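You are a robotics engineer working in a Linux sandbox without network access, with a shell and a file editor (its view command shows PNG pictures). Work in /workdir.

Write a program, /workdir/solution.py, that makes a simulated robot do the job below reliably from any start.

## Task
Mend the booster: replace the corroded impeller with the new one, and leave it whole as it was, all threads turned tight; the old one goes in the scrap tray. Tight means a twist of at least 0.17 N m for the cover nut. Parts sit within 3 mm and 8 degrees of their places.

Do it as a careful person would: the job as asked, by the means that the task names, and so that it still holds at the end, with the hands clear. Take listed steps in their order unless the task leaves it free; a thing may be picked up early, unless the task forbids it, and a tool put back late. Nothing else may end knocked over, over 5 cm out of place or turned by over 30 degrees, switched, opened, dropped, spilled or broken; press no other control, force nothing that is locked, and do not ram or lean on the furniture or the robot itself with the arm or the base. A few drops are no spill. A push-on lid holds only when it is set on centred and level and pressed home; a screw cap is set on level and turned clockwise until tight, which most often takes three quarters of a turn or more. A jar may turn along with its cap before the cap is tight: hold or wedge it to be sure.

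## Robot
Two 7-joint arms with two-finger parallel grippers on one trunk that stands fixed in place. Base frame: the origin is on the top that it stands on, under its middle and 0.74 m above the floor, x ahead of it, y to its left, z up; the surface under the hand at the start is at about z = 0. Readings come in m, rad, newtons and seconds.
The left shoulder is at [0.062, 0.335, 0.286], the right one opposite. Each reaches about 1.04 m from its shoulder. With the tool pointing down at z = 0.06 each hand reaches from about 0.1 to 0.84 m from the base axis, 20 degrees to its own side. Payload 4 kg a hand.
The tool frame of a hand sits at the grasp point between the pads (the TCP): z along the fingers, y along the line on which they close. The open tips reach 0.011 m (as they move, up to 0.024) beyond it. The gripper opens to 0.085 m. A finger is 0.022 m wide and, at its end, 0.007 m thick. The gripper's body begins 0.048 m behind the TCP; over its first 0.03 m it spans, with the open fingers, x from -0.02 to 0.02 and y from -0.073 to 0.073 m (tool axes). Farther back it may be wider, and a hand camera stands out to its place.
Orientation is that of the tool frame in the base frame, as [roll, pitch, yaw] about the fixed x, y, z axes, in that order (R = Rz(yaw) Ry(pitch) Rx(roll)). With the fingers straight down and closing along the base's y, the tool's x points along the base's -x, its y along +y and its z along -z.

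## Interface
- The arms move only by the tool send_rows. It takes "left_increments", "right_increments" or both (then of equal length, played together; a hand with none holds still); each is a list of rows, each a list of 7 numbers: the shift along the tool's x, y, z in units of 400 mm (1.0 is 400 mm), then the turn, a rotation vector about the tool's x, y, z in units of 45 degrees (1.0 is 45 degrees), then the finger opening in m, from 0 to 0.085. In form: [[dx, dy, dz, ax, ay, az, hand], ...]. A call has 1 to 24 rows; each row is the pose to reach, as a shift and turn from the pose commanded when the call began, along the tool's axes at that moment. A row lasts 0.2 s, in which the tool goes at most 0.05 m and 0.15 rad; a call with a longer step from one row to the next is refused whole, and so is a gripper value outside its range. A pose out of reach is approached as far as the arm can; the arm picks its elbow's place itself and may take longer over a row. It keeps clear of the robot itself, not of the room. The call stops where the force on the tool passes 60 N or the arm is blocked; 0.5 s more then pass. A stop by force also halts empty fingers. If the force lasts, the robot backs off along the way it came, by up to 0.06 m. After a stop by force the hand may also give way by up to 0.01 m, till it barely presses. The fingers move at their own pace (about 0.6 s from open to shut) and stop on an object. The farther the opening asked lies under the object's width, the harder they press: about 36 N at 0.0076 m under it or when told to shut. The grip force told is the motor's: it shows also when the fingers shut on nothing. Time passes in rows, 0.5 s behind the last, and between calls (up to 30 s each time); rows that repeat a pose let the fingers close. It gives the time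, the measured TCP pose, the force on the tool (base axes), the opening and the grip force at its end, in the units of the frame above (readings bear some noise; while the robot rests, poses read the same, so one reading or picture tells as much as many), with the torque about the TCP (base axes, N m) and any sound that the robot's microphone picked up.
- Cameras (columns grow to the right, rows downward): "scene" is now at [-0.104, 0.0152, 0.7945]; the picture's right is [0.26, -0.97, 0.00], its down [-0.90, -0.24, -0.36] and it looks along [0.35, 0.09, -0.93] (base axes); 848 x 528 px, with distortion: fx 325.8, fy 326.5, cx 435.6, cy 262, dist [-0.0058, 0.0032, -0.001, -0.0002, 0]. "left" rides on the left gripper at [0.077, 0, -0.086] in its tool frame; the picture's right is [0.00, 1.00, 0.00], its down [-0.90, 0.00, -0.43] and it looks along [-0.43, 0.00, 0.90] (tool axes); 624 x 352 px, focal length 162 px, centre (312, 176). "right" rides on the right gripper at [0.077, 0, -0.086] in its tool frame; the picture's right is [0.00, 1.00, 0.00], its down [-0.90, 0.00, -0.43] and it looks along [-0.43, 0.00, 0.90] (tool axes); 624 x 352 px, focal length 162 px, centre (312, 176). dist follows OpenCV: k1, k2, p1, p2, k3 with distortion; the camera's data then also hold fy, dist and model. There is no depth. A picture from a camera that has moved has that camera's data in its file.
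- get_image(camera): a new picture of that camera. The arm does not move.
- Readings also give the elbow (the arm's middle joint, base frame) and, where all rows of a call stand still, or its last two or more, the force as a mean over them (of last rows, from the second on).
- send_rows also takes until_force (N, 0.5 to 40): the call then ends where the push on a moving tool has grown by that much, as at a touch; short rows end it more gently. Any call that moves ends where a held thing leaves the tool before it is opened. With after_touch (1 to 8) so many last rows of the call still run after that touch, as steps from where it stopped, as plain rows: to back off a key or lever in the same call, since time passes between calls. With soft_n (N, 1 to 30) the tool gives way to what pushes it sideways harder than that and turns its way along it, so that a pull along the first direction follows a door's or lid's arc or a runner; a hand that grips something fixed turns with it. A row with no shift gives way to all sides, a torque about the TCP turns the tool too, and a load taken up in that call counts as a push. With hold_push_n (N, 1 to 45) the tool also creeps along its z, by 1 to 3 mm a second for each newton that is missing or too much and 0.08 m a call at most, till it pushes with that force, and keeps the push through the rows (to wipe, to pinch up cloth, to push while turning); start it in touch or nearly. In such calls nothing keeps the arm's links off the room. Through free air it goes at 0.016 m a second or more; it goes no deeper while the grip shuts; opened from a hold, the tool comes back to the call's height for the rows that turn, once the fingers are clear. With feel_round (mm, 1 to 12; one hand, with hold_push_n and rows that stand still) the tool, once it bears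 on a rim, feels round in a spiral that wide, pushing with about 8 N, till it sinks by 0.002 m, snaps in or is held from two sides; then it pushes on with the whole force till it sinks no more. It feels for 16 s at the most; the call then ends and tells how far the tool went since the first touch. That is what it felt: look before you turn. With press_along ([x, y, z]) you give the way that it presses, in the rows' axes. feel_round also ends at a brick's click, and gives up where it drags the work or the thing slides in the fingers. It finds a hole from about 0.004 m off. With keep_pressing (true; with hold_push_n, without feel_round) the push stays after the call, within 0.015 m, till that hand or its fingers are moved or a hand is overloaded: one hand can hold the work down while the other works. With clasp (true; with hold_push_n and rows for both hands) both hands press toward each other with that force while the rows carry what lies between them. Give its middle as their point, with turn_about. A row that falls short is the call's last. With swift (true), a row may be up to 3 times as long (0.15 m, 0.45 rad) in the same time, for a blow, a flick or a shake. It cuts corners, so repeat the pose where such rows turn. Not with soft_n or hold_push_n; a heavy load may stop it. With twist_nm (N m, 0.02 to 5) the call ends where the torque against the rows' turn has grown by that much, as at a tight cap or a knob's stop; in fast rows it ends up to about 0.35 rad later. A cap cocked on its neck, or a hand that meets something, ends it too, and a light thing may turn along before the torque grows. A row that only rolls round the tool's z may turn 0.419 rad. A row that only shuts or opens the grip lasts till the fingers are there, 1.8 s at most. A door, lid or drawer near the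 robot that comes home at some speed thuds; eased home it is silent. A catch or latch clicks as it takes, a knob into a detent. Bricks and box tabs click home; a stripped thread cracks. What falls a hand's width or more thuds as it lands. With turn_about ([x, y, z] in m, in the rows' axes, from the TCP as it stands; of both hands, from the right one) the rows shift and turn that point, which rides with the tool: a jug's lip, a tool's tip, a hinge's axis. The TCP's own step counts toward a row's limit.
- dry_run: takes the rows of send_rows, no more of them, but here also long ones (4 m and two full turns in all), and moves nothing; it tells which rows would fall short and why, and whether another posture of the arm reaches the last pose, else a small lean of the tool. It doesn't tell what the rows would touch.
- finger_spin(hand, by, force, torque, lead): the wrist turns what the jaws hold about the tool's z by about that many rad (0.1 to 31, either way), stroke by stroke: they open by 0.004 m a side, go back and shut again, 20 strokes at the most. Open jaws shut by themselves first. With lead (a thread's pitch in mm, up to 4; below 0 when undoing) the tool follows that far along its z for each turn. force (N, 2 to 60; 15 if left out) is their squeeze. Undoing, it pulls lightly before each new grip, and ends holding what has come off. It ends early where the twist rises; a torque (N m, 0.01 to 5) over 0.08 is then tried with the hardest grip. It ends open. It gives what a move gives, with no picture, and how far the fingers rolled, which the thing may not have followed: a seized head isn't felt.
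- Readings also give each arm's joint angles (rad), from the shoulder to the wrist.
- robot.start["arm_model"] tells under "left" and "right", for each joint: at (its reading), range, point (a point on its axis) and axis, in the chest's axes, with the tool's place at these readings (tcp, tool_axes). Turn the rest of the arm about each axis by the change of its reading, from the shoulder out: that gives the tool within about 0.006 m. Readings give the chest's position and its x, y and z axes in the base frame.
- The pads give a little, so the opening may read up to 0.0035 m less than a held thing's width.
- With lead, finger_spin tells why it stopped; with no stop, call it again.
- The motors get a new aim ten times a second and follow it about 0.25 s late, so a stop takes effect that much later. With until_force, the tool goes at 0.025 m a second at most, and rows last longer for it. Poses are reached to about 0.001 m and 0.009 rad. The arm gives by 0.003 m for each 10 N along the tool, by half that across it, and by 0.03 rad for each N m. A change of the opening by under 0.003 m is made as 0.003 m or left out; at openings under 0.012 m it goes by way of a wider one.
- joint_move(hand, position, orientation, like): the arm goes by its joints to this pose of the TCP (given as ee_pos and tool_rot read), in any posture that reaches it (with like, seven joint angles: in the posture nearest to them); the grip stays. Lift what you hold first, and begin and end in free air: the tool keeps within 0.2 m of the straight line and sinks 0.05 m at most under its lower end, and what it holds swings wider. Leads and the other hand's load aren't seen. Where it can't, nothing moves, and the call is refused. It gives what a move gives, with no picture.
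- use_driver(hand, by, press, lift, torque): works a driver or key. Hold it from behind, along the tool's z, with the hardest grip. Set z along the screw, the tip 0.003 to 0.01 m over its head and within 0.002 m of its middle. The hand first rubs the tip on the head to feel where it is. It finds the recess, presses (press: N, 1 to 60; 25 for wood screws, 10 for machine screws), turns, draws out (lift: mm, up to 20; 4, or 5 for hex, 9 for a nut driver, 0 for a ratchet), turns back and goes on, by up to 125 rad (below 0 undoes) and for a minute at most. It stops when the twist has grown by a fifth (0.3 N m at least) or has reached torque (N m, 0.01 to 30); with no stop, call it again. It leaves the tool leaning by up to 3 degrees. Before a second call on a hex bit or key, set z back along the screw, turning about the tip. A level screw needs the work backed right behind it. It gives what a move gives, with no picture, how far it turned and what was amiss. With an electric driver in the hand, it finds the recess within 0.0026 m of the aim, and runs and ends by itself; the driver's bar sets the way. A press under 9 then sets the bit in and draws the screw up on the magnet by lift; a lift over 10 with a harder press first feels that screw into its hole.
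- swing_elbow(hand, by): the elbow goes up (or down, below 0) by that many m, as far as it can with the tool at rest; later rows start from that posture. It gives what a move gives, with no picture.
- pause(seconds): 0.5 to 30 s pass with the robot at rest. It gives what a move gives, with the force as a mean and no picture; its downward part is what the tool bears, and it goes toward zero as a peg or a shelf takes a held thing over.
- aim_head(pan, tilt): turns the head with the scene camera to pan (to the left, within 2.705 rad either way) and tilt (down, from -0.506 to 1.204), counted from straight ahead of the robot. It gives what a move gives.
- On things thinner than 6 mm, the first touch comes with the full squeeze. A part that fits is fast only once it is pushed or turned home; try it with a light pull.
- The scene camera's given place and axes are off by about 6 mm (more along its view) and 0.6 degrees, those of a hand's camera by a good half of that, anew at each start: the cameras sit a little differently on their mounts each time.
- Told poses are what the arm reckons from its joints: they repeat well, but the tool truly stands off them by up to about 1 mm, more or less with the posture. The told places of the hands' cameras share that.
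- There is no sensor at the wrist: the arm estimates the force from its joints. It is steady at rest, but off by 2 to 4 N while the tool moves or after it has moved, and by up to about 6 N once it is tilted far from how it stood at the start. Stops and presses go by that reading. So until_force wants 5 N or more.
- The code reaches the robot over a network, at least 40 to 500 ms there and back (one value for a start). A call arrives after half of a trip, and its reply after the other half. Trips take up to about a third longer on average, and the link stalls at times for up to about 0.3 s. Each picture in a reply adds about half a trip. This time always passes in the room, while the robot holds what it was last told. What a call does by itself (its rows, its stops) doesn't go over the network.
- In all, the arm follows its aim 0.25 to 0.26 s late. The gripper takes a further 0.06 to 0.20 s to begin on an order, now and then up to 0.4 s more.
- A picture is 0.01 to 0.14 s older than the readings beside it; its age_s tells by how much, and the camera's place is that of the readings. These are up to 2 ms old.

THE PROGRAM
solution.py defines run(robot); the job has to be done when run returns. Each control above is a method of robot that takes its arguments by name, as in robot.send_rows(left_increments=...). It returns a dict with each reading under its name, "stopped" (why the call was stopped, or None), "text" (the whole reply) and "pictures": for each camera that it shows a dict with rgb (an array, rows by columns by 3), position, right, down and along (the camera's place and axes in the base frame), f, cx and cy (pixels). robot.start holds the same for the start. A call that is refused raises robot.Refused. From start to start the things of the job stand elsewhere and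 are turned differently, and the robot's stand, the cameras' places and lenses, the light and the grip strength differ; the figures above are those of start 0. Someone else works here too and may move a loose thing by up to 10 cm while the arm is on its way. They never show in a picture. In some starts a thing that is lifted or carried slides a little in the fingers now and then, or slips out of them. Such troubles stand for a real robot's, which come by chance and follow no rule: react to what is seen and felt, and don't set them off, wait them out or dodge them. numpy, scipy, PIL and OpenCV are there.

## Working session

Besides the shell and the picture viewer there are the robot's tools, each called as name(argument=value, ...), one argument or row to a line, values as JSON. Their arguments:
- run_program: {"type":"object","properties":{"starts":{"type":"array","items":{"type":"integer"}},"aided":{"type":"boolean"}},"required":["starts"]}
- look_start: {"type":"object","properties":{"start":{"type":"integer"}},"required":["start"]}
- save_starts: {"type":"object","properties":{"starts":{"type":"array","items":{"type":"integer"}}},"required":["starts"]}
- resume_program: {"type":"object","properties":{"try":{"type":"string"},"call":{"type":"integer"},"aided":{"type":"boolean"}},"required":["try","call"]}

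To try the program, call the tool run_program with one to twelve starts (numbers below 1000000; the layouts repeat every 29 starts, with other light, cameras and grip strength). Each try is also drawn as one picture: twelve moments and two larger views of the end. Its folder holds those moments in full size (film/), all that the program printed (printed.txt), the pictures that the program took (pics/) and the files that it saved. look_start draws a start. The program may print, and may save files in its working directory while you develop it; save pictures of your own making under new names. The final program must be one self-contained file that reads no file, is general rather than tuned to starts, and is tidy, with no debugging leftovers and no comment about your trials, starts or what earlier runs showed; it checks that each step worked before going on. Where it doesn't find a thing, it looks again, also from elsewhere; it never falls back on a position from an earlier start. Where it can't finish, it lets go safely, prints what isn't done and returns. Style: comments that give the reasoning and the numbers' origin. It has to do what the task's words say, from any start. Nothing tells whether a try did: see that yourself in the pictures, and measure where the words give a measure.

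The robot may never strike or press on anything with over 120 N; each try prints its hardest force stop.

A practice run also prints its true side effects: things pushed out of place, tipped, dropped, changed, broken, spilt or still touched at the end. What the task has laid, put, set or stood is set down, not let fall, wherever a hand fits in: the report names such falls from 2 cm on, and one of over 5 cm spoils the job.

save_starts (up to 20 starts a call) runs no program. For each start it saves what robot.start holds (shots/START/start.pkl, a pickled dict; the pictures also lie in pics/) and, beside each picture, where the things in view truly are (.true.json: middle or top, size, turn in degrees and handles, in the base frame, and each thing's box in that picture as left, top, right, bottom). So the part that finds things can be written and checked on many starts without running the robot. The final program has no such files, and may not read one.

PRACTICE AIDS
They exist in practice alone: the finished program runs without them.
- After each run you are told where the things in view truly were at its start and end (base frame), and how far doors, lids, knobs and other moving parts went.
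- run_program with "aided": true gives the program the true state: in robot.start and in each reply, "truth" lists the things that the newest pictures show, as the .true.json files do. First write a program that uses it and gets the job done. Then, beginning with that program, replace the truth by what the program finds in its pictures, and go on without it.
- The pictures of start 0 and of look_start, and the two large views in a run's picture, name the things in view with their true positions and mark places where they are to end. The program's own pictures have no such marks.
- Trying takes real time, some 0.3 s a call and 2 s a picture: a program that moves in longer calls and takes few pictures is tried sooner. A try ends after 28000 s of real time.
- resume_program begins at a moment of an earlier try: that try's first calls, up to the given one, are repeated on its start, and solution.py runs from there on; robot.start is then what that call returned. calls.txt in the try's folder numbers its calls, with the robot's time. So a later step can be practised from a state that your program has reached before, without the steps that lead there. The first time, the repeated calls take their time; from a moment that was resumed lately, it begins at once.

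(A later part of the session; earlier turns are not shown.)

```bash
cd /workdir && wc -l src/*.py && cat build.sh && cat src/a_head.py
```

```text
  203 src/a_head.py
  321 src/b_see.py
  280 src/c_arm.py
  695 src/d_job.py
 1499 total
#!/bin/bash
# build.sh [final | "<inject dict>"]
cd /workdir; cat src/[a-z]_*.py > dev/sol.py
if [ "$1" = final ]; then cp dev/sol.py solution.py; else (cat dev/sol.py; sed "s/__INJECT__/${1:-dict()}/" dev/harness.py) > solution.py; fi
python3 -c "import ast;ast.parse(open('solution.py').read())" && wc -l dev/sol.py
"""Mend the booster pump: nuts off, cover off, impellers swapped, cover on, nuts tight.

The arm nearer the pump does the whole job. It first calibrates its hand camera on the
three nuts and maps the bench. Every loose part is looked at again just before it is
gripped, measured in the hand, checked for sliding before it is fitted, and set down by
touch. Lengths are in m, angles in rad, forces in N, all in the base frame.
"""
from contextlib import suppress
from dataclasses import dataclass, field, replace
from itertools import pairwise, product

import cv2
import numpy as np
from scipy import ndimage, optimize
from scipy.spatial.transform import Rotation

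UP = np.array([0.0, 0.0, 1.0])
TURN = 2 * np.pi

# The pump, as measured in rectified pictures and by touch. Heights are above the bench.
STUD_CIRCLE = 0.054     # radius on which the three studs stand
STUD_TOP = 0.166
COVER_SEAT = 0.150      # underside of the seated cover
NUT_SEAT = 0.158        # top of the cover's plate, underside of a tight nut
IMPELLER_SEAT = 0.1415  # underside of the seated impeller
BORE = 0.0084           # side of the impellers' square bore; the shaft's is 0.008
PITCH = 0.001           # of the studs' thread
THREAD_TURNS = 6.0      # from tight to free
TRAY_FLOOR = 0.004
TRAY_RIM = 0.028

# The hand and the arm.
WIDE = 0.085            # full opening
SHUT = 0.0              # asking for this opening gives the hardest grip
PLAY = 0.014            # open fingers pass a part with half of this to spare on either side
PAD_SPOT = 0.0185       # parts are held this far beyond the TCP, 5 mm short of the tips
WRIST = 0.309           # from the TCP back to the middle of the wrist (arm model)
UPPER_ARM, FOREARM = 0.421, 0.314
REACH = (0.265, 0.70)   # from shoulder to wrist, set by the range of the elbow
TWIST = 2.3             # heading either side of neutral; joint 7 ends at 3.05
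LEANS = (0.0, 0.2, 0.35, 0.5, 0.65, 0.8, 0.9, 1.05)     # any more and the hand meets the bench
HOVER = 0.06            # the last look at a part is taken this far above its grasp
SURVEYED = 0.7          # the bench is mapped and searched this far round the pump
FLOORS = (0.0, 0.03, 0.06, 0.11, 0.15)  # what falls may land on other things, or on the pump
OVERVIEW = 0.34         # TCP height for wide looks; the leaflets are 0.265 high


@dataclass(frozen=True)
class Kind:
    """One sort of part as it lies upright: a disc, with a handle on it for the fingers."""
    colour: str
    radius: float   # of its footprint
    body: float     # radius of the disc
    ledge: float    # height of the disc, which the fingertips have to stay above
    width: float    # of the handle: the hub, the knob, the whole nut
    height: float
    hold: float     # height of the pads' spot; the tips then stay 4 mm or more over the ledge
    period: float   # it looks the same after this turn


NUT = Kind('brass', 0.0125, 0.012, 0.0, 0.0245, 0.018, 0.0125, TURN)
COVER = Kind('blue', 0.066, 0.045, 0.008, 0.032, 0.031, 0.0245, TURN / 3)
NEW_IMPELLER = Kind('brass', 0.029, 0.0285, 0.007, 0.021, 0.023, 0.017, TURN / 4)
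OLD_IMPELLER = replace(NEW_IMPELLER, colour='green')
TRAY = Kind('red', 0.085, 0.06, 0.0, 0.17, TRAY_RIM, 0.0, TURN / 2)


@dataclass(eq=False)
class Part:
    """A loose thing and how it lay when it was last seen."""
    name: str
    kind: Kind
    centre: np.ndarray = None
    yaw: float = 0.0    # of the bore's sides, or of the cover's first ear
    tip: np.ndarray = field(default_factory=lambda: np.zeros(3))    # rotation from upright

    @property
    def base(self):
        return self.rims()[..., 2].min()

    @property
    def axis(self):
        return Rotation.from_rotvec(self.tip).apply(UP)

    def on_axis(self, height):
        return self.centre + self.axis * (height - self.kind.height / 2)

    def standing_on(self, floor):
        return replace(self, centre=self.centre + UP * (floor - self.base))

    def placed(self, points):
        """Where points are that are given from the middle of its underside, were it upright."""
        turn = Rotation.from_rotvec(self.tip).as_matrix()
        return self.centre + (points - UP * self.kind.height / 2) @ turn.T

    def rims(self):
        """For each of the cylinders that make it up, points round both its ends."""
        kind = self.kind
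        # A nut is a head on a collar; it takes the thread only with the collar down.
        radius, step = (0.0065, 0.004) if kind is NUT else (kind.body, kind.ledge)
        solids = [(circle(kind.width / 2), step, kind.height), (circle(radius), 0, step)]
        if kind is COVER:
            solids += [(ear + circle(0.012), 0, step) for ear in circle(STUD_CIRCLE, 3, self.yaw)]
        return self.placed(np.array([cylinder(*solid) for solid in solids]))

    def mouths(self, top):
        """Where its holes come out, on its top or else on its underside."""
        if self.kind is COVER:
            return self.placed(circle(STUD_CIRCLE, 3, self.yaw) + UP * COVER.ledge * top)
        return self.placed(UP[None] * self.kind.height * top)


class Trouble(Exception):
    """A step did not work."""


class Lost(Trouble):
    """Neither arm finds a part where it can take it."""


class Astray(Trouble):
    """A part has fallen, is gone from its place, or cannot be taken as it lies."""

    def __init__(self, part, how):
        super().__init__(f'the {part.name} {how}')
        self.part = part


# ---------------------------------------------------------------- geometry

def fold(angle, period=TURN):
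    """The equivalent angle that is nearest to zero."""
    return (angle + period / 2) % period - period / 2


def toward(angle):
    return np.array([np.cos(angle), np.sin(angle), 0.0])


def at_height(point, z):
    return np.array([point[0], point[1], z])


def apart(a, b):
    """Distance along the bench."""
    return np.hypot(a[..., 0] - b[..., 0], a[..., 1] - b[..., 1])


def circle(radius, count=24, first=0.0):
    angles = first + np.arange(count) * TURN / count
    return radius * np.column_stack([np.cos(angles), np.sin(angles), np.zeros(count)])


def cylinder(rim, bottom, top):
    return np.vstack([rim + UP * bottom, rim + UP * top])


def square(side, yaw):
    """Points on the sides of a square, short of its corners, which blur."""
    edge = [(side / 2, along, 0.0) for along in np.linspace(-0.3, 0.3, 5) * BORE]
    return np.concatenate([Rotation.from_rotvec(UP * (yaw + k * TURN / 4)).apply(edge)
                           for k in range(4)])


def grid(centre, half, step):
    """A level square of points."""
    line = np.arange(-half, half + step / 2, step)
    x, y = np.meshgrid(line, line, indexing='ij')
    return centre + np.stack([x, y, np.zeros_like(x)], axis=-1)


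def ramp(value, low, high):
    return np.clip((value - low) / (high - low), 0, 1)


def peak(scores):
    return np.unravel_index(np.argmax(scores), scores.shape)


@dataclass(frozen=True)
class Pose:
    """A pose of the tool, fingers down.

    The camera stands out toward `heading`, which is not wrapped, as the way that the
    wrist is wound matters. `lean` tips the tool about the closing line, camera up.
    """
    point: np.ndarray
    heading: float
    lean: float = 0.0

    @property
    def axes(self):
        ahead, across = toward(self.heading), toward(self.heading - TURN / 4)
        cos, sin = np.cos(self.lean), np.sin(self.lean)
        return np.column_stack([cos * ahead + sin * UP, across, sin * ahead - cos * UP])

    def moved(self, shift, turn=0.0):
        return Pose(self.point + shift, self.heading + turn, self.lean)

    def at_height(self, z):
        return Pose(at_height(self.point, z), self.heading, self.lean)
```

```bash
cd /workdir && cat src/b_see.py
```

```text
# ---------------------------------------------------------------- seeing

class View:
    """One picture, with its camera's geometry and the colours that matter."""

    def __init__(self, picture, mount=np.zeros(6), opening=None):
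        self.picture = picture
        self.focal = np.array([picture['f'], picture.get('fy', picture['f'])])
        self.middle = np.array([picture['cx'], picture['cy']]) - 0.5
        self.set_mount(mount)

        # Colours are told apart by the logarithms of channel ratios, which shadows leave
        # alone. Typical (red/green, green/blue): bench (0.2, 0.45), brass (0.25, 1.1),
        # pump (-0.55, -0.5), corroded impeller (-0.4, 0.2), tray (1.3, 0).
        rgb = picture['rgb'].astype(np.float32)
        red, green, blue = np.moveaxis(np.log(cv2.GaussianBlur(rgb, (0, 0), 0.6) + 3), 2, 0)
        self.warm, self.yellow = red - green, green - blue
        off_hue = np.maximum(abs(self.warm - 0.2) - 0.1, 0)
        # Where brass glares, red and green are clipped and only blue falls short of white.
        glare = ramp(np.minimum(red, green), np.log(200), np.log(230)) * ramp(self.yellow, 0.1, 0.2)
        self.colours = {
            'blue': ramp(blue - red, 0.25, 0.75) * ramp(-self.yellow, 0.05, 0.2),
            'brass': np.maximum(ramp(self.yellow - 1.5 * off_hue, 0.58, 0.82), glare),
            'green': ramp(-self.warm, 0.0, 0.15) * ramp(self.yellow, -0.05, 0.05),
            'red': ramp(self.warm - np.maximum(self.yellow, 0), 0.4, 0.7)}
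        self.light = np.log(rgb.sum(axis=2) + 12)
        # In these a hole is dark even where it shows the bench, or a grey gleam on its wall.
        self.blue_light = np.log(np.maximum(rgb[..., 2] - 0.4 * rgb[..., 0], 0) + 10)
        self.yellow_light = np.log(np.maximum(rgb[..., 1] - 0.6 * rgb[..., 2], 0) + 5)

        # A hand's fingers fill its picture from row 200 down, but for the gap between
        # them, which is 0.135 m from the camera and ends at the palm in row 265.
        self.open = np.ones(rgb.shape[:2], np.float32)
        if opening is not None:
            self.open[200:] = 0
            gap, column = int(self.focal[0] * opening / 2 / 0.135), int(self.middle[0])
            self.open[200:265, column - gap:column + gap + 1] = 1

    def set_mount(self, mount):
        """Correct the told camera pose by a shift and a turn in the camera's own axes."""
        told = np.column_stack([self.picture[axis] for axis in ('right', 'down', 'along')])
        self.position = self.picture['position'] + told @ mount[:3]
        self.axes = told @ Rotation.from_rotvec(mount[3:]).as_matrix()

    def project(self, points):
        """Column and row of base-frame points; far outside for those behind the camera."""
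        local = (points - self.position) @ self.axes
        ahead = local[..., 2] > 0.02
        x, y = (local[..., k] / np.where(ahead, local[..., 2], 1) for k in (0, 1))
        k1, k2, p1, p2, k3 = self.picture.get('dist', np.zeros(5))
        r2 = np.minimum(x * x + y * y, 4)
        radial = 1 + r2 * (k1 + r2 * (k2 + r2 * k3))
        bent = np.stack([x * radial + 2 * p1 * x * y + p2 * (r2 + 2 * x * x),
                         y * radial + 2 * p2 * x * y + p1 * (r2 + 2 * y * y)], axis=-1)
        return np.where(ahead[..., None], bent * self.focal + self.middle, -99)

    def sample(self, image, points):
        pixels = self.project(points)
        return ndimage.map_coordinates(image, [pixels[..., 1], pixels[..., 0]], order=1)

    def in_line(self, points, centre, radius, heights):
        """Which points' lines of sight cross a level disc round `centre` at these heights."""
        crosses = np.zeros(points.shape[:-1], bool)
        for z in heights:
            share = (z - points[..., 2:]) / (self.position[2] - points[..., 2:])
            crosses |= apart(points + share * (self.position - points), centre) < radius
        return crosses

    def bare_bench(self, near):
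        """Mask of the pixels that show bare wood, like that round the point `near`."""
        ring = np.concatenate([at_height(near, 0) + circle(r, 60) for r in (0.12, 0.16, 0.2)])
        warm, yellow = self.sample(self.warm, ring), self.sample(self.yellow, ring)
        woody = (abs(warm - 0.25) < 0.25) & (abs(yellow - 0.45) < 0.25)
        wood = (np.median(warm[woody]), np.median(yellow[woody])) if woody.any() else (0.2, 0.45)
        # Black things take on the room's warm light, so small dark patches are left out too.
        around = cv2.morphologyEx(self.light, cv2.MORPH_CLOSE, np.ones((21, 21), np.uint8))
        mask = ((abs(self.warm - wood[0]) < 0.13) & (abs(self.yellow - wood[1]) < 0.17)
                & (self.light > around - 0.4) & (self.light > np.log(70)))
        mask = cv2.medianBlur(mask.astype(np.uint8), 3)
        return cv2.erode(mask, np.ones((3, 3), np.uint8)) * self.open


def ring_mean(image, step, outer, inner=0.0):
    """Mean over a disc or a ring round each cell of a level grid."""
    cells = grid(np.zeros(3), step * np.ceil(outer / step), step)
    distance = apart(cells, np.zeros(3))
    kernel = ((distance >= inner) & (distance <= outer)).astype(np.float32)
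    return cv2.filter2D(image.astype(np.float32), -1, kernel / kernel.sum(),
                        borderType=cv2.BORDER_CONSTANT)


def climb(score, start, steps, effort=400):
    """The nearby maximum of a score, and its value."""
    simplex = np.vstack([np.zeros(len(steps)), np.eye(len(steps))])
    best = optimize.minimize(
        lambda move: -score(start + move * steps), simplex[0], method='Nelder-Mead',
        options=dict(initial_simplex=simplex, xatol=0.02, maxfev=effort))
    return start + best.x * steps, -best.fun


def rim_contrast(view, image, centres, inside, outside):
    """How much darker it is just inside a rim; the root favours rims dark all round."""
    centres = centres[..., None, :]
    drop = view.sample(image, centres + outside) - view.sample(image, centres + inside)
    return np.sqrt(np.maximum(drop, 0) + 0.01).mean(axis=-1) ** 2


def fit_hole(view, image, near, reach, radius):
    """Centre and contrast of a round hole in the level plane through `near`."""
    def contrast(centres, gap):
        return rim_contrast(view, image, centres, circle(radius - gap), circle(radius + gap))

    # The edge is blurred over about 3 mm: a wide gap finds it, a narrow one places it.
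    cells = grid(near, reach, 0.0005)
    rough = contrast(cells, 0.0016)
    xy, _ = climb(lambda xy: contrast(at_height(xy, near[2]), 0.0008),
                  cells[peak(rough)][:2], np.full(2, 0.0004))
    return at_height(xy, near[2]), rough.max()


def fit_nut(view, near, reach):
    """Middle of a nut's top, no yaw, and how plainly its hole (radius 0.0033) shows."""
    top, contrast = fit_hole(view, view.yellow_light, near, reach, 0.0033)
    return top, 0.0, contrast


def fit_impeller(view, near, reach):
    """Middle and yaw of the square bore in a hub's top, and how plainly it shows."""
    cells, yaws = grid(near, reach, 0.0006), np.radians(np.arange(0, 90, 10))
    rough = np.array([rim_contrast(view, view.yellow_light, cells, square(BORE - 0.003, yaw),
                                   square(BORE + 0.003, yaw)) for yaw in yaws])
    centre, bright = cells[peak(rough)[1:]], np.exp(view.yellow_light)
    for _ in range(2):
        patch = grid(centre, 0.008, 0.0002)
        light, radius = view.sample(bright, patch), apart(patch, centre)
        bore, hub = (np.median(light[abs(radius - r) < 0.001]) for r in (0.001, 0.008))
        # The blurred edge lies half way between the two; the corners are 0.0059 out.
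        dark = ramp((hub - light) / max(hub - bore, 1), 0.4, 0.6) * (radius < 0.0068) + 1e-9
        centre = np.average(patch, axis=(0, 1), weights=np.dstack([dark] * 3))
    # The corners lead the fourth angular moment, which gives the yaw to about 1 degree.
    bearing = np.arctan2(patch[..., 1] - centre[1], patch[..., 0] - centre[0])
    return centre, np.angle(-np.sum(dark * radius ** 2 * np.exp(4j * bearing))) / 4, rough.max()


def fit_cover(view, near, reach):
    """Middle of the cover's top and its yaw, by its three holes, and how plainly they show."""
    knob = COVER.height - COVER.ledge
    cells, yaws = grid(near - UP * knob, reach, 0.001), np.radians(np.arange(0, 120, 1.5))
    wide = grid(near - UP * knob, reach + STUD_CIRCLE + 0.002, 0.001)
    holes = rim_contrast(view, view.blue_light, wide, circle(0.0021, 12), circle(0.0051, 12))
    rough = []
    for yaw in yaws:
        spots = (cells[..., None, :] + circle(STUD_CIRCLE, 3, yaw) - wide[0, 0]) / 0.001
        found = ndimage.map_coordinates(holes, [spots[..., 0], spots[..., 1]], order=1)
        rough.append(np.log(found + 0.01).sum(axis=-1))
    best = peak(np.array(rough))
    ears = circle(STUD_CIRCLE, 3, yaws[best[0]])
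    fits = [fit_hole(view, view.blue_light, cells[best[1:]] + ear, 0.002, 0.0036) for ear in ears]
    found = np.array([centre for centre, _ in fits])
    centre = found.mean(axis=0)
    yaw = yaws[best[0]] + np.cross(ears, found - centre)[:, 2].mean() / STUD_CIRCLE ** 2
    # Holes that are not where a level cover has them mean that it is tilted.
    misfit = apart(found, centre + circle(STUD_CIRCLE, 3, yaw)).max()
    contrast = min(contrast for _, contrast in fits) if misfit < 0.0012 else 0.0
    return centre + UP * knob, yaw, contrast


FITS = {NUT: fit_nut, COVER: fit_cover, NEW_IMPELLER: fit_impeller, OLD_IMPELLER: fit_impeller}


def measure(view, part, reach):
    """The part as this close view shows it, or None unless it is plainly there, upright."""
    rise = UP * part.kind.height / 2
    top, yaw, contrast = FITS[part.kind](view, part.centre + rise, reach)
    # Holes give a contrast of 0.5 to 2. So may shadows, but they have no top of this colour.
    colour = view.sample(view.colours[part.kind.colour], top + circle(0.008)).mean()
    if contrast < 0.3 or colour < 0.5:
        return None
    yaw = part.yaw + fold(yaw - part.yaw, part.kind.period)
    return Part(part.name, part.kind, top - rise, yaw)


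class Outline:
    """The pixels round a fallen part in one view, against which a guess of its lie is tried."""

    SIZE = 160

    def __init__(self, view, part, hidden):
        self.view, kind = view, part.kind
        scale = self.SIZE / (2.6 * kind.radius + 0.04)
        self.zoom = scale * np.linalg.norm(part.centre - view.position) / view.focal[0]
        self.corner = view.project(part.centre) - self.SIZE / 2 / self.zoom
        rows, columns = np.indices((self.SIZE, self.SIZE)) / self.zoom
        pixels = [rows + self.corner[1], columns + self.corner[0]]
        colour, blue, light, known = (
            ndimage.map_coordinates(image, pixels, order=1)
            for image in (view.colours[kind.colour], view.colours['blue'],
                          view.blue_light if kind is COVER else view.light, view.open))
        colour = ndimage.grey_closing(colour, int(0.005 * scale))   # over gleams and shadows
        if part.base > 0.1 and kind is not COVER:
            # On the pump brass mirrors the blue and loses its own colour, but it is never blue.
            colour = np.maximum(colour, 0.5 * (1 - blue))
        for solids, hollows in hidden:
            known[self.draw(solids) & ~self.draw(hollows)] = 0
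        # Both are scaled so that a plain view of the whole part scores about 1 and 0.25.
        self.weights = (colour - 0.4) * known / (0.6 * np.pi * (kind.body * scale) ** 2)
        pits = (ndimage.grey_closing(light, int(0.014 * scale)) - light) * colour
        self.holes = 0.35 * ndimage.gaussian_filter(ramp(pits, 0.2, 1.0), 0.002 * scale)

    def pixels(self, points):
        return (self.view.project(points) - self.corner) * self.zoom

    def draw(self, rims):
        mask = np.zeros((self.SIZE, self.SIZE), np.uint8)
        for rim in rims:
            hull = cv2.convexHull((self.pixels(rim) * 16).astype(np.int32))
            cv2.fillConvexPoly(mask, hull, 1, shift=4)
        return mask.view(bool)

    def match(self, part, rims):
        """Outlines alone hardly tell how a nut is tipped; the places of the holes do."""
        sight = self.view.position - part.centre
        facing = part.axis @ sight / np.linalg.norm(sight)
        mouths = self.pixels(part.mouths(facing > 0))
        holes = ndimage.map_coordinates(self.holes, mouths.T[::-1], order=1).mean()
        return self.weights[self.draw(rims)].sum() + abs(facing) * holes


def fit_lie(views, part, hidden):
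    """The part placed and tipped so that it matches these views best, and how well it does.

    `hidden` lists what else has the part's colour, as solids and the hollows in them.
    """
    outlines = [Outline(view, part, hidden) for view in views]

    def placed(fit):
        guess = replace(part, centre=fit[:3], tip=at_height(fit[3:5], 0), yaw=fit[5])
        return guess.standing_on(abs(fit[2]))

    def score(fit):
        guess = placed(fit)
        rims = guess.rims()
        # Where the views leave it open, it is likelier upright, and likelier on the bench.
        return (np.mean([outline.match(guess, rims) for outline in outlines])
                + 0.01 * guess.axis[2] - 10 * min(abs(fit[2]), 0.004))

    tips = [np.zeros(3), *circle(0.8, 5), *circle(1.6, 6), *circle(2.4, 5), np.pi * toward(0)]
    yaws = np.arange(4) * TURN / 12 if part.kind is COVER else [0.0]
    fits = [(np.array([*part.centre[:2], part.base, *tip[:2], yaw]), 0)
            for tip in tips for yaw in yaws]
    for keep, effort in ((len(fits), 60), (8, 200), (3, 400)):
        fits = [climb(score, fit, np.array([0.005, 0.005, 0.005, 0.25, 0.25, 0.25]), effort)
                for fit, _ in fits[:keep]]
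        fits.sort(key=lambda entry: -entry[1])
    return placed(fits[0][0]), fits[0][1]


def patch_scores(view, kind, cells, visible):
    """For each cell, how like a lone patch of this kind's colour and size it looks (0 to 1)."""
    colour = view.sample(view.colours[kind.colour], cells) * visible
    step, means = apart(cells[0, 0], cells[0, 1]), []
    for ring in ((kind.body,), (1.2 * kind.radius + 0.016, 1.2 * kind.radius + 0.006)):
        seen = ring_mean(visible, step, *ring)
        means.append(ring_mean(colour, step, *ring) / np.maximum(seen, 0.7))
    return np.clip(means[0] - 1.5 * means[1], 0, 1)


def best_spot(cells, scores, misses=()):
    """The cell on which two views agree best, or None. Things at other heights shift."""
    agreed = np.sort(scores, axis=0)[-2:]
    # Of equal spots, the one that more views show is the likelier.
    agreed = agreed[0] * (0.8 + 0.2 * np.mean(scores, axis=0))
    for miss in misses:
        agreed[(apart(cells, miss) < 0.025) & (abs(cells[..., 2] - miss[2]) < 0.045)] = 0
    return cells[peak(agreed)] if agreed.max() > 0.3 else None


def spot_pump(view, near, half):
    """Score, axis and first stud's bearing of the best blue disc with three brass nuts.

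    The pump scores about 0.85; its pictures on the leaflet stay under 0.45.
    """
    step, yaws = 0.004, np.radians(np.arange(0, 120, 8))
    cells = grid(at_height(near, NUT_SEAT + 0.014), half, step)
    cover = ramp(ring_mean(view.sample(view.colours['blue'], cells), step, 0.038), 0.5, 0.9)
    brass = view.sample(view.colours['brass'], cells)
    nuts = np.sqrt(np.clip(ring_mean(brass, step, 0.011) - ring_mean(brass, step, 0.028, 0.02),
                           0, 1))
    scores = np.array([cover * np.mean([ndimage.shift(nuts, -stud[:2] / step, order=0)
                                        for stud in circle(STUD_CIRCLE, 3, yaw)], axis=0)
                       for yaw in yaws])
    best = peak(scores)
    return scores[best], at_height(cells[best[1:]], 0), yaws[best[0]]


def calibrate(views, axis, yaw):
    """The pump's axis and yaw and the camera's mount, from views of the nuts all round.

    An error of the mount turns with the hand and the pump does not, which parts the two;
    the studs' known circle gives the camera's height. Also returns the median misfit in px.
    """
    def tops(fit):
        for view in views:
            view.set_mount(fit[3:])
        return at_height(fit, NUT_SEAT + NUT.height) + circle(STUD_CIRCLE, 3, fit[2])

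    def misfits(fit, seen):
        points = tops(fit)
        pixels = np.array([view.project(points) for view in views])
        # Holes are found to about 0.4 px; the mount is off by about 4 mm and 0.006 rad.
        return np.concatenate([(pixels - seen).ravel() / 0.4, fit[3:6] / 0.004, fit[6:] / 0.006])

    fit = np.concatenate([axis[:2], [yaw], np.zeros(6)])
    for reach in (0.014, 0.003):
        points = tops(fit)
        seen = np.array([[view.project(fit_nut(view, point, reach)[0]) for point in points]
                         for view in views])
        fit = optimize.least_squares(misfits, fit, args=(seen,), loss='soft_l1', x_scale=0.001).x
    return at_height(fit, 0), fit[2], fit[3:], 0.4 * np.median(abs(misfits(fit, seen)[:-6]))
```

```bash
cd /workdir && cat src/c_arm.py
```

```text
# ---------------------------------------------------------------- moving

@dataclass(frozen=True)
class Hold:
    """How a part sits in the hand."""
    part: Part
    offset: np.ndarray  # of its centre from the TCP, in tool axes
    yaw: float          # its yaw less the tool's heading
    lean: float         # the tool's lean at which it is upright

    def carried(self, pose):
        """The part as it should be with the tool at this pose."""
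        return replace(self.part, centre=pose.point + pose.axes @ self.offset,
                       yaw=pose.heading + self.yaw, tip=pose.axes[:, 1] * (pose.lean - self.lean))

    def pose_for(self, centre, heading, lean=0.0):
        pose = Pose(centre, heading, lean)
        return pose.moved(-pose.axes @ self.offset)

    def resting(self, lean):
        """Height of its centre when it rests on something, with the tool at this lean."""
        part = self.carried(Pose(UP, 0.0, lean))
        return part.centre[2] - part.base


class Arm:
    """One arm: its readings, its camera and its plain moves."""

    def __init__(self, robot, side):
        self.robot, self.side = robot, side
        self.sign = 1 if side == 'left' else -1
        self.shoulder = np.add(robot.start['arm_model'][side]['point'][1],
                               robot.start['chest position'])
        self.mount = np.zeros(6)
        self.hold = None
        self.bad_grasps = []
        self.read(robot.start)
        self.opening = min(self.width, WIDE)

    def read(self, reply):
        point = np.array(reply[self.side + '_ee_pos'])
        self.axes = Rotation.from_euler('xyz', reply[self.side + '_tool_rot']).as_matrix()
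        # Joint 7 tells which way the wrist is wound: it is near zero at the neutral heading.
        wound = self.neutral(point) - self.sign * reply[self.side + '_joint angles'][6]
        heading = wound + fold(np.arctan2(self.axes[0, 1], -self.axes[1, 1]) - wound)
        self.pose = Pose(point, heading, np.arctan2(self.axes[2, 0], -self.axes[2, 2]))
        self.width = reply[self.side + '_grip_width']
        self.force = np.array(reply[self.side + '_contact_force'])
        self.twist = reply[self.side + '_wrist_torque'][2]

    @property
    def empty(self):
        """Whether the fingers have shut further than any part lets them."""
        return self.width < 0.012

    def neutral(self, point):
        """The heading straight away from the shoulder, which leaves the wrist unwound."""
        return np.arctan2(point[1] - self.shoulder[1], point[0] - self.shoulder[0])

    def unwound(self, heading, point, period=TURN):
        """The equivalent heading that is nearest to neutral at this point."""
        return self.neutral(point) + fold(heading - self.neutral(point), period)

    def winding(self, pose):
        return pose.heading - self.neutral(pose.point)

    def stretch(self, pose):
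        return np.linalg.norm(pose.point - WRIST * pose.axes[:, 2] - self.shoulder)

    def reaches(self, pose, spare=0.0):
        """Whether the arm can take this pose with its elbow up.

        Where the wrist would have to bend backward, or a joint of it nears its end, the
        arm swings its elbow down toward the bench instead.
        """
        axes = pose.axes
        wrist = pose.point - WRIST * axes[:, 2]
        stretch, bearing = np.linalg.norm(wrist - self.shoulder), self.neutral(wrist)
        if not REACH[0] + spare < stretch < REACH[1] - spare:
            return False
        slope = np.arcsin((wrist - self.shoulder)[2] / stretch) - np.arccos(
            (FOREARM ** 2 + stretch ** 2 - UPPER_ARM ** 2) / (2 * FOREARM * stretch))
        forearm = np.cos(slope) * toward(bearing) + np.sin(slope) * UP
        hinge = np.cross(axes[:, 2], forearm)
        swivel = np.arccos(hinge @ toward(bearing - TURN / 4) / (np.linalg.norm(hinge) + 1e-9))
        bend = np.arccos(axes[:, 2] @ forearm)
        winding = self.winding(pose)
        roll = winding + fold(np.arctan2(-hinge @ axes[:, 0], hinge @ axes[:, 1]) - winding)
        return swivel < 1.35 and bend < 2.0 and abs(roll) < 2.9

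    def raised(self, pose, z):
        """The pose at this height, drawn in if the arm is too short for it there."""
        pose = pose.at_height(z)
        while self.stretch(pose) >= REACH[1]:
            pose = pose.moved(-0.01 * toward(self.neutral(pose.point)))
        return pose

    def look(self):
        picture = self.robot.get_image(camera=self.side)['pictures'][self.side]
        return View(picture, self.mount, self.width)

    def row(self, shift=(0, 0, 0), turn=(0, 0, 0)):
        return [*np.divide(shift, 0.4), *np.divide(turn, TURN / 8), self.opening]

    def rows_to(self, poses):
        return [self.row(self.axes.T @ (pose.point - self.pose.point),
                         Rotation.from_matrix(self.axes.T @ pose.axes).as_rotvec())
                for pose in poses]

    def send(self, rows, **stops):
        """Play rows. Returns whether a stop ended them early."""
        reply = self.robot.send_rows(**{self.side + '_increments': rows}, **stops)
        self.read(reply)
        if self.hold and self.empty:
            part, self.hold = self.hold.part, None
            part.centre = at_height(self.pose.point, part.kind.height / 2)
            raise Astray(part, 'slipped out of the hand')
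        if 'out of reach' in reply['text']:
            raise Trouble('a pose was out of reach')
        return bool(reply['stopped'])

    def follow(self, poses):
        """Go through free air. Calls stay under half a turn, where a rotation vector flips."""
        for first in range(0, len(poses), 21):
            if self.send(self.rows_to(poses[first:first + 21])):
                raise Trouble('the arm was stopped on its way')

    def can_follow(self, poses):
        """Ask the robot, which also knows its joint limits and its own body."""
        keys = poses[::-int(np.ceil(len(poses) / 20))][::-1]
        return 'fall short' not in self.robot.dry_run(
            **{self.side + '_increments': self.rows_to(keys)})['text']

    def line(self, start, goal):
        """Poses from start to goal, round the shoulder, as the arm cannot pass close to it."""
        ends = [np.array([apart(pose.point, self.shoulder), self.neutral(pose.point),
                          pose.point[2], pose.heading, pose.lean]) for pose in (start, goal)]
        out, swing, rise, turn, tip = ends[1] - ends[0]
        length = np.linalg.norm([out, swing * max(ends[0][0], ends[1][0]), rise])
        # A row may go 0.05 m and 0.15 rad; parts are carried at half that speed.
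        count = max(length / (0.025 if self.hold else 0.045), np.hypot(turn, tip) / 0.135, 1)
        steps = np.linspace(ends[0], ends[1], int(np.ceil(count)) + 1)[1:]
        return [Pose(at_height(self.shoulder + radius * toward(bearing), z), heading, lean)
                for radius, bearing, z, heading, lean in steps]

    def park(self):
        """Go high and out on the arm's own side, elbow up and all joints far from their ends."""
        point = self.shoulder + (0.33, self.sign * 0.1, 0.14)
        goal, high = Pose(point, self.neutral(point)), self.raised(self.pose, point[2])
        with suppress(Trouble):     # a joint at its end is what the next move cures
            self.follow(self.line(self.pose, high) + self.line(high, goal))
        # A move by the joints may swing 0.2 m wide and sink 0.05 m, so it has to start high.
        if self.pose.point[2] > OVERVIEW - 0.01:
            with suppress(self.robot.Refused):
                self.read(self.robot.joint_move(
                    hand=self.side, position=point.tolist(), like=[-0.3, 0.2, 0, 1.5, 0, 1.4, 0],
                    orientation=Rotation.from_matrix(goal.axes).as_euler('xyz').tolist()))

    def settle(self, pose):
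        """Go to a pose close by. A move ends up to 1 mm off, so try for half of that."""
        for _ in range(3):
            self.follow(self.line(self.pose, pose))
            if apart(self.pose.point, pose.point) < 0.0005:
                return

    def shift_up(self, rise, step=0.02, **stops):
        """Go straight up or down from the pose last commanded, which holds in contact too."""
        count = min(24, int(np.ceil(abs(rise) / step)))
        shifts = np.linspace(0, rise, count + 1)[1:]
        return self.send([self.row(self.axes[2] * shift) for shift in shifts], **stops)

    def touch_down(self, lowest, force=7):
        """Sink till the hand meets something, to `lowest` at most. Returns whether it did."""
        return self.shift_up(lowest - self.pose.point[2], 0.004, until_force=force)

    def set_fingers(self, opening):
        self.opening = min(opening, WIDE)
        self.send([self.row()])

    def roll(self, angle, opening, pitch=0.0, **stops):
        """Set the fingers, then roll clockwise as seen from above, along a thread if given."""
        self.opening = opening
        angles = np.linspace(0, angle, int(np.ceil(abs(angle) / 0.41)) + 1)
        return self.send([self.row(UP * pitch * a / TURN, UP * a) for a in angles], **stops)


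FINGERS = 8     # so many of the hand's balls, which come first, are its fingertips


def hand_shape(opening):
    """Balls (x, y, z, radius in tool axes) that wrap the hand."""
    half = opening / 2
    balls = [(x, side * (half + 0.004), z, 0.006)
             for x in (-0.006, 0.006) for side in (-1, 1) for z in (0.018, 0.0)]
    for side in (-1, 1):
        balls += [(0, side * (half + 0.014), -0.035, 0.018),    # finger links
                  (0, side * (0.04 + half / 3), -0.07, 0.02),   # knuckles
                  (0.062, side * 0.03, -0.155, 0.024)]          # housing on the wrist
    balls += [(0.08, 0, -0.097, 0.024), (-0.04, 0, -0.1, 0.022)]    # camera, box opposite
    balls += [(0, 0, -0.07, 0.025), (0, 0, -WRIST, 0.055)]
    balls += [(0, 0, -z, 0.04) for z in np.arange(0.115, 0.28, 0.025)]
    return np.array(balls)


class Bench:
    """What stands in the hand's way: the pump, the robot, the loose parts and all else."""

    CELL = 0.01
    LAYERS = 30     # nothing on the bench is higher than the leaflets

    def __init__(self, axis, pipes, shoulders, parts):
        self.axis, self.parts = axis, parts
        self.cells = grid(axis, SURVEYED, self.CELL)
        self.empty = np.zeros((*self.cells.shape[:2], self.LAYERS), bool)
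        self.loose = np.zeros(self.cells.shape[:2], bool)
        ahead, across = toward(pipes), toward(pipes + TURN / 4)
        # Upright cylinders (centre, radius, top), measured in side views.
        self.pump = [(axis, 0.053, COVER_SEAT)]
        for stud in axis + circle(STUD_CIRCLE, 3, pipes + TURN / 2):
            self.pump += [(stud, 0.012, COVER_SEAT), (stud, 0.003, STUD_TOP)]
        for side in (-1, 1):
            self.pump += [(axis + 0.065 * ahead + side * 0.025 * across, 0.02, 0.15),   # pipes
                          (axis - 0.062 * ahead + side * 0.017 * across, 0.023, 0.11)]  # box
        # The arms' feet; the head post's foot, the plate on it and its pole, which leans back.
        self.body = [(shoulder, 0.05, 0.35) for shoulder in shoulders]
        self.body += [(np.zeros(3), 0.05, 0.07)]
        self.body += [(x * toward(0), 0.032, 0.105) for x in np.arange(-0.11, 0.06, 0.04)]
        self.body += [(-0.16 * z * toward(0), 0.03, z + 0.15) for z in np.arange(0.05, 0.7, 0.15)]

    def carve(self, views, loose=()):
        """Map the rest: space through which some view sees bare wood is empty.

        Loose parts in these views are left out of the map, as they are followed one by one.
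        """
        voxels = self.cells[:, :, None] + (np.arange(self.LAYERS)[:, None] + 0.5) * self.CELL * UP
        for view in views:
            self.empty |= view.sample(view.bare_bench(self.axis), voxels) > 0.9
        for part in loose:
            self.loose |= apart(self.cells, part.centre) < part.kind.radius + 0.02
        # Things stand on the bench, so a column ends at its first empty voxel.
        heights = ndimage.grey_closing(np.cumprod(~self.empty, axis=2).sum(axis=2), 3) * self.CELL
        heights[self.loose & (heights < 0.15)] = 0
        self.floor_gap = ndimage.distance_transform_edt(heights == 0) * self.CELL
        # The cylinders fit the pump and the robot more closely than their outlines do.
        heights[apart(self.cells, self.axis) < 0.115] = 0
        for centre, radius, _ in self.body:
            heights[apart(self.cells, centre) < radius + 0.03] = 0
        levels = (np.arange(self.LAYERS + 10) + 0.5) * self.CELL
        self.gap = (ndimage.distance_transform_edt(levels > heights[..., None]) - 0.5) * self.CELL

    def known(self, but=()):
        return [part for part in self.parts if part not in but and part.centre is not None]

    def room_round(self, but):
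        """For each cell, the distance along the bench to whatever is nearest."""
        return np.min([self.floor_gap - self.CELL / 2]
                      + [apart(self.cells, part.centre) - part.kind.radius
                         for part in self.known(but)], axis=0)

    def clearance(self, poses, opening, hold=None, but=(), pump=True):
        """For each pose, the gaps from the balls of the hand and its load to anything else."""
        balls = hand_shape(opening)
        hand = slice(FINGERS, len(balls))
        if hold:
            but, level = (*but, hold.part), Pose(np.zeros(3), 0.0)
            load = hold.carried(level).rims()[:, ::2].reshape(-1, 3) @ level.axes
            balls = np.vstack([balls, np.column_stack([load, np.zeros(len(load))])])
        points = np.array([pose.point + balls[:, :3] @ pose.axes.T for pose in poses])
        index = (points - self.cells[0, 0] - UP * self.CELL / 2) / self.CELL
        gaps = ndimage.map_coordinates(self.gap, np.moveaxis(index, 2, 0), order=1, mode='nearest')
        gaps[:, hand] = np.minimum(gaps[:, hand], points[:, hand, 2])
        loose = [(rim.mean(axis=0), apart(rim, rim.mean(axis=0)).max(), rim[:, 2].max())
                 for part in self.known(but) for rim in part.rims()]
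        for centre, radius, top in self.body + loose + (self.pump if pump else []):
            out, over = apart(points, centre) - radius, points[..., 2] - top
            outside = np.hypot(np.maximum(out, 0), np.maximum(over, 0))
            gaps = np.minimum(gaps, outside + np.minimum(np.maximum(out, over), 0))
        return gaps - balls[:, 3]
```

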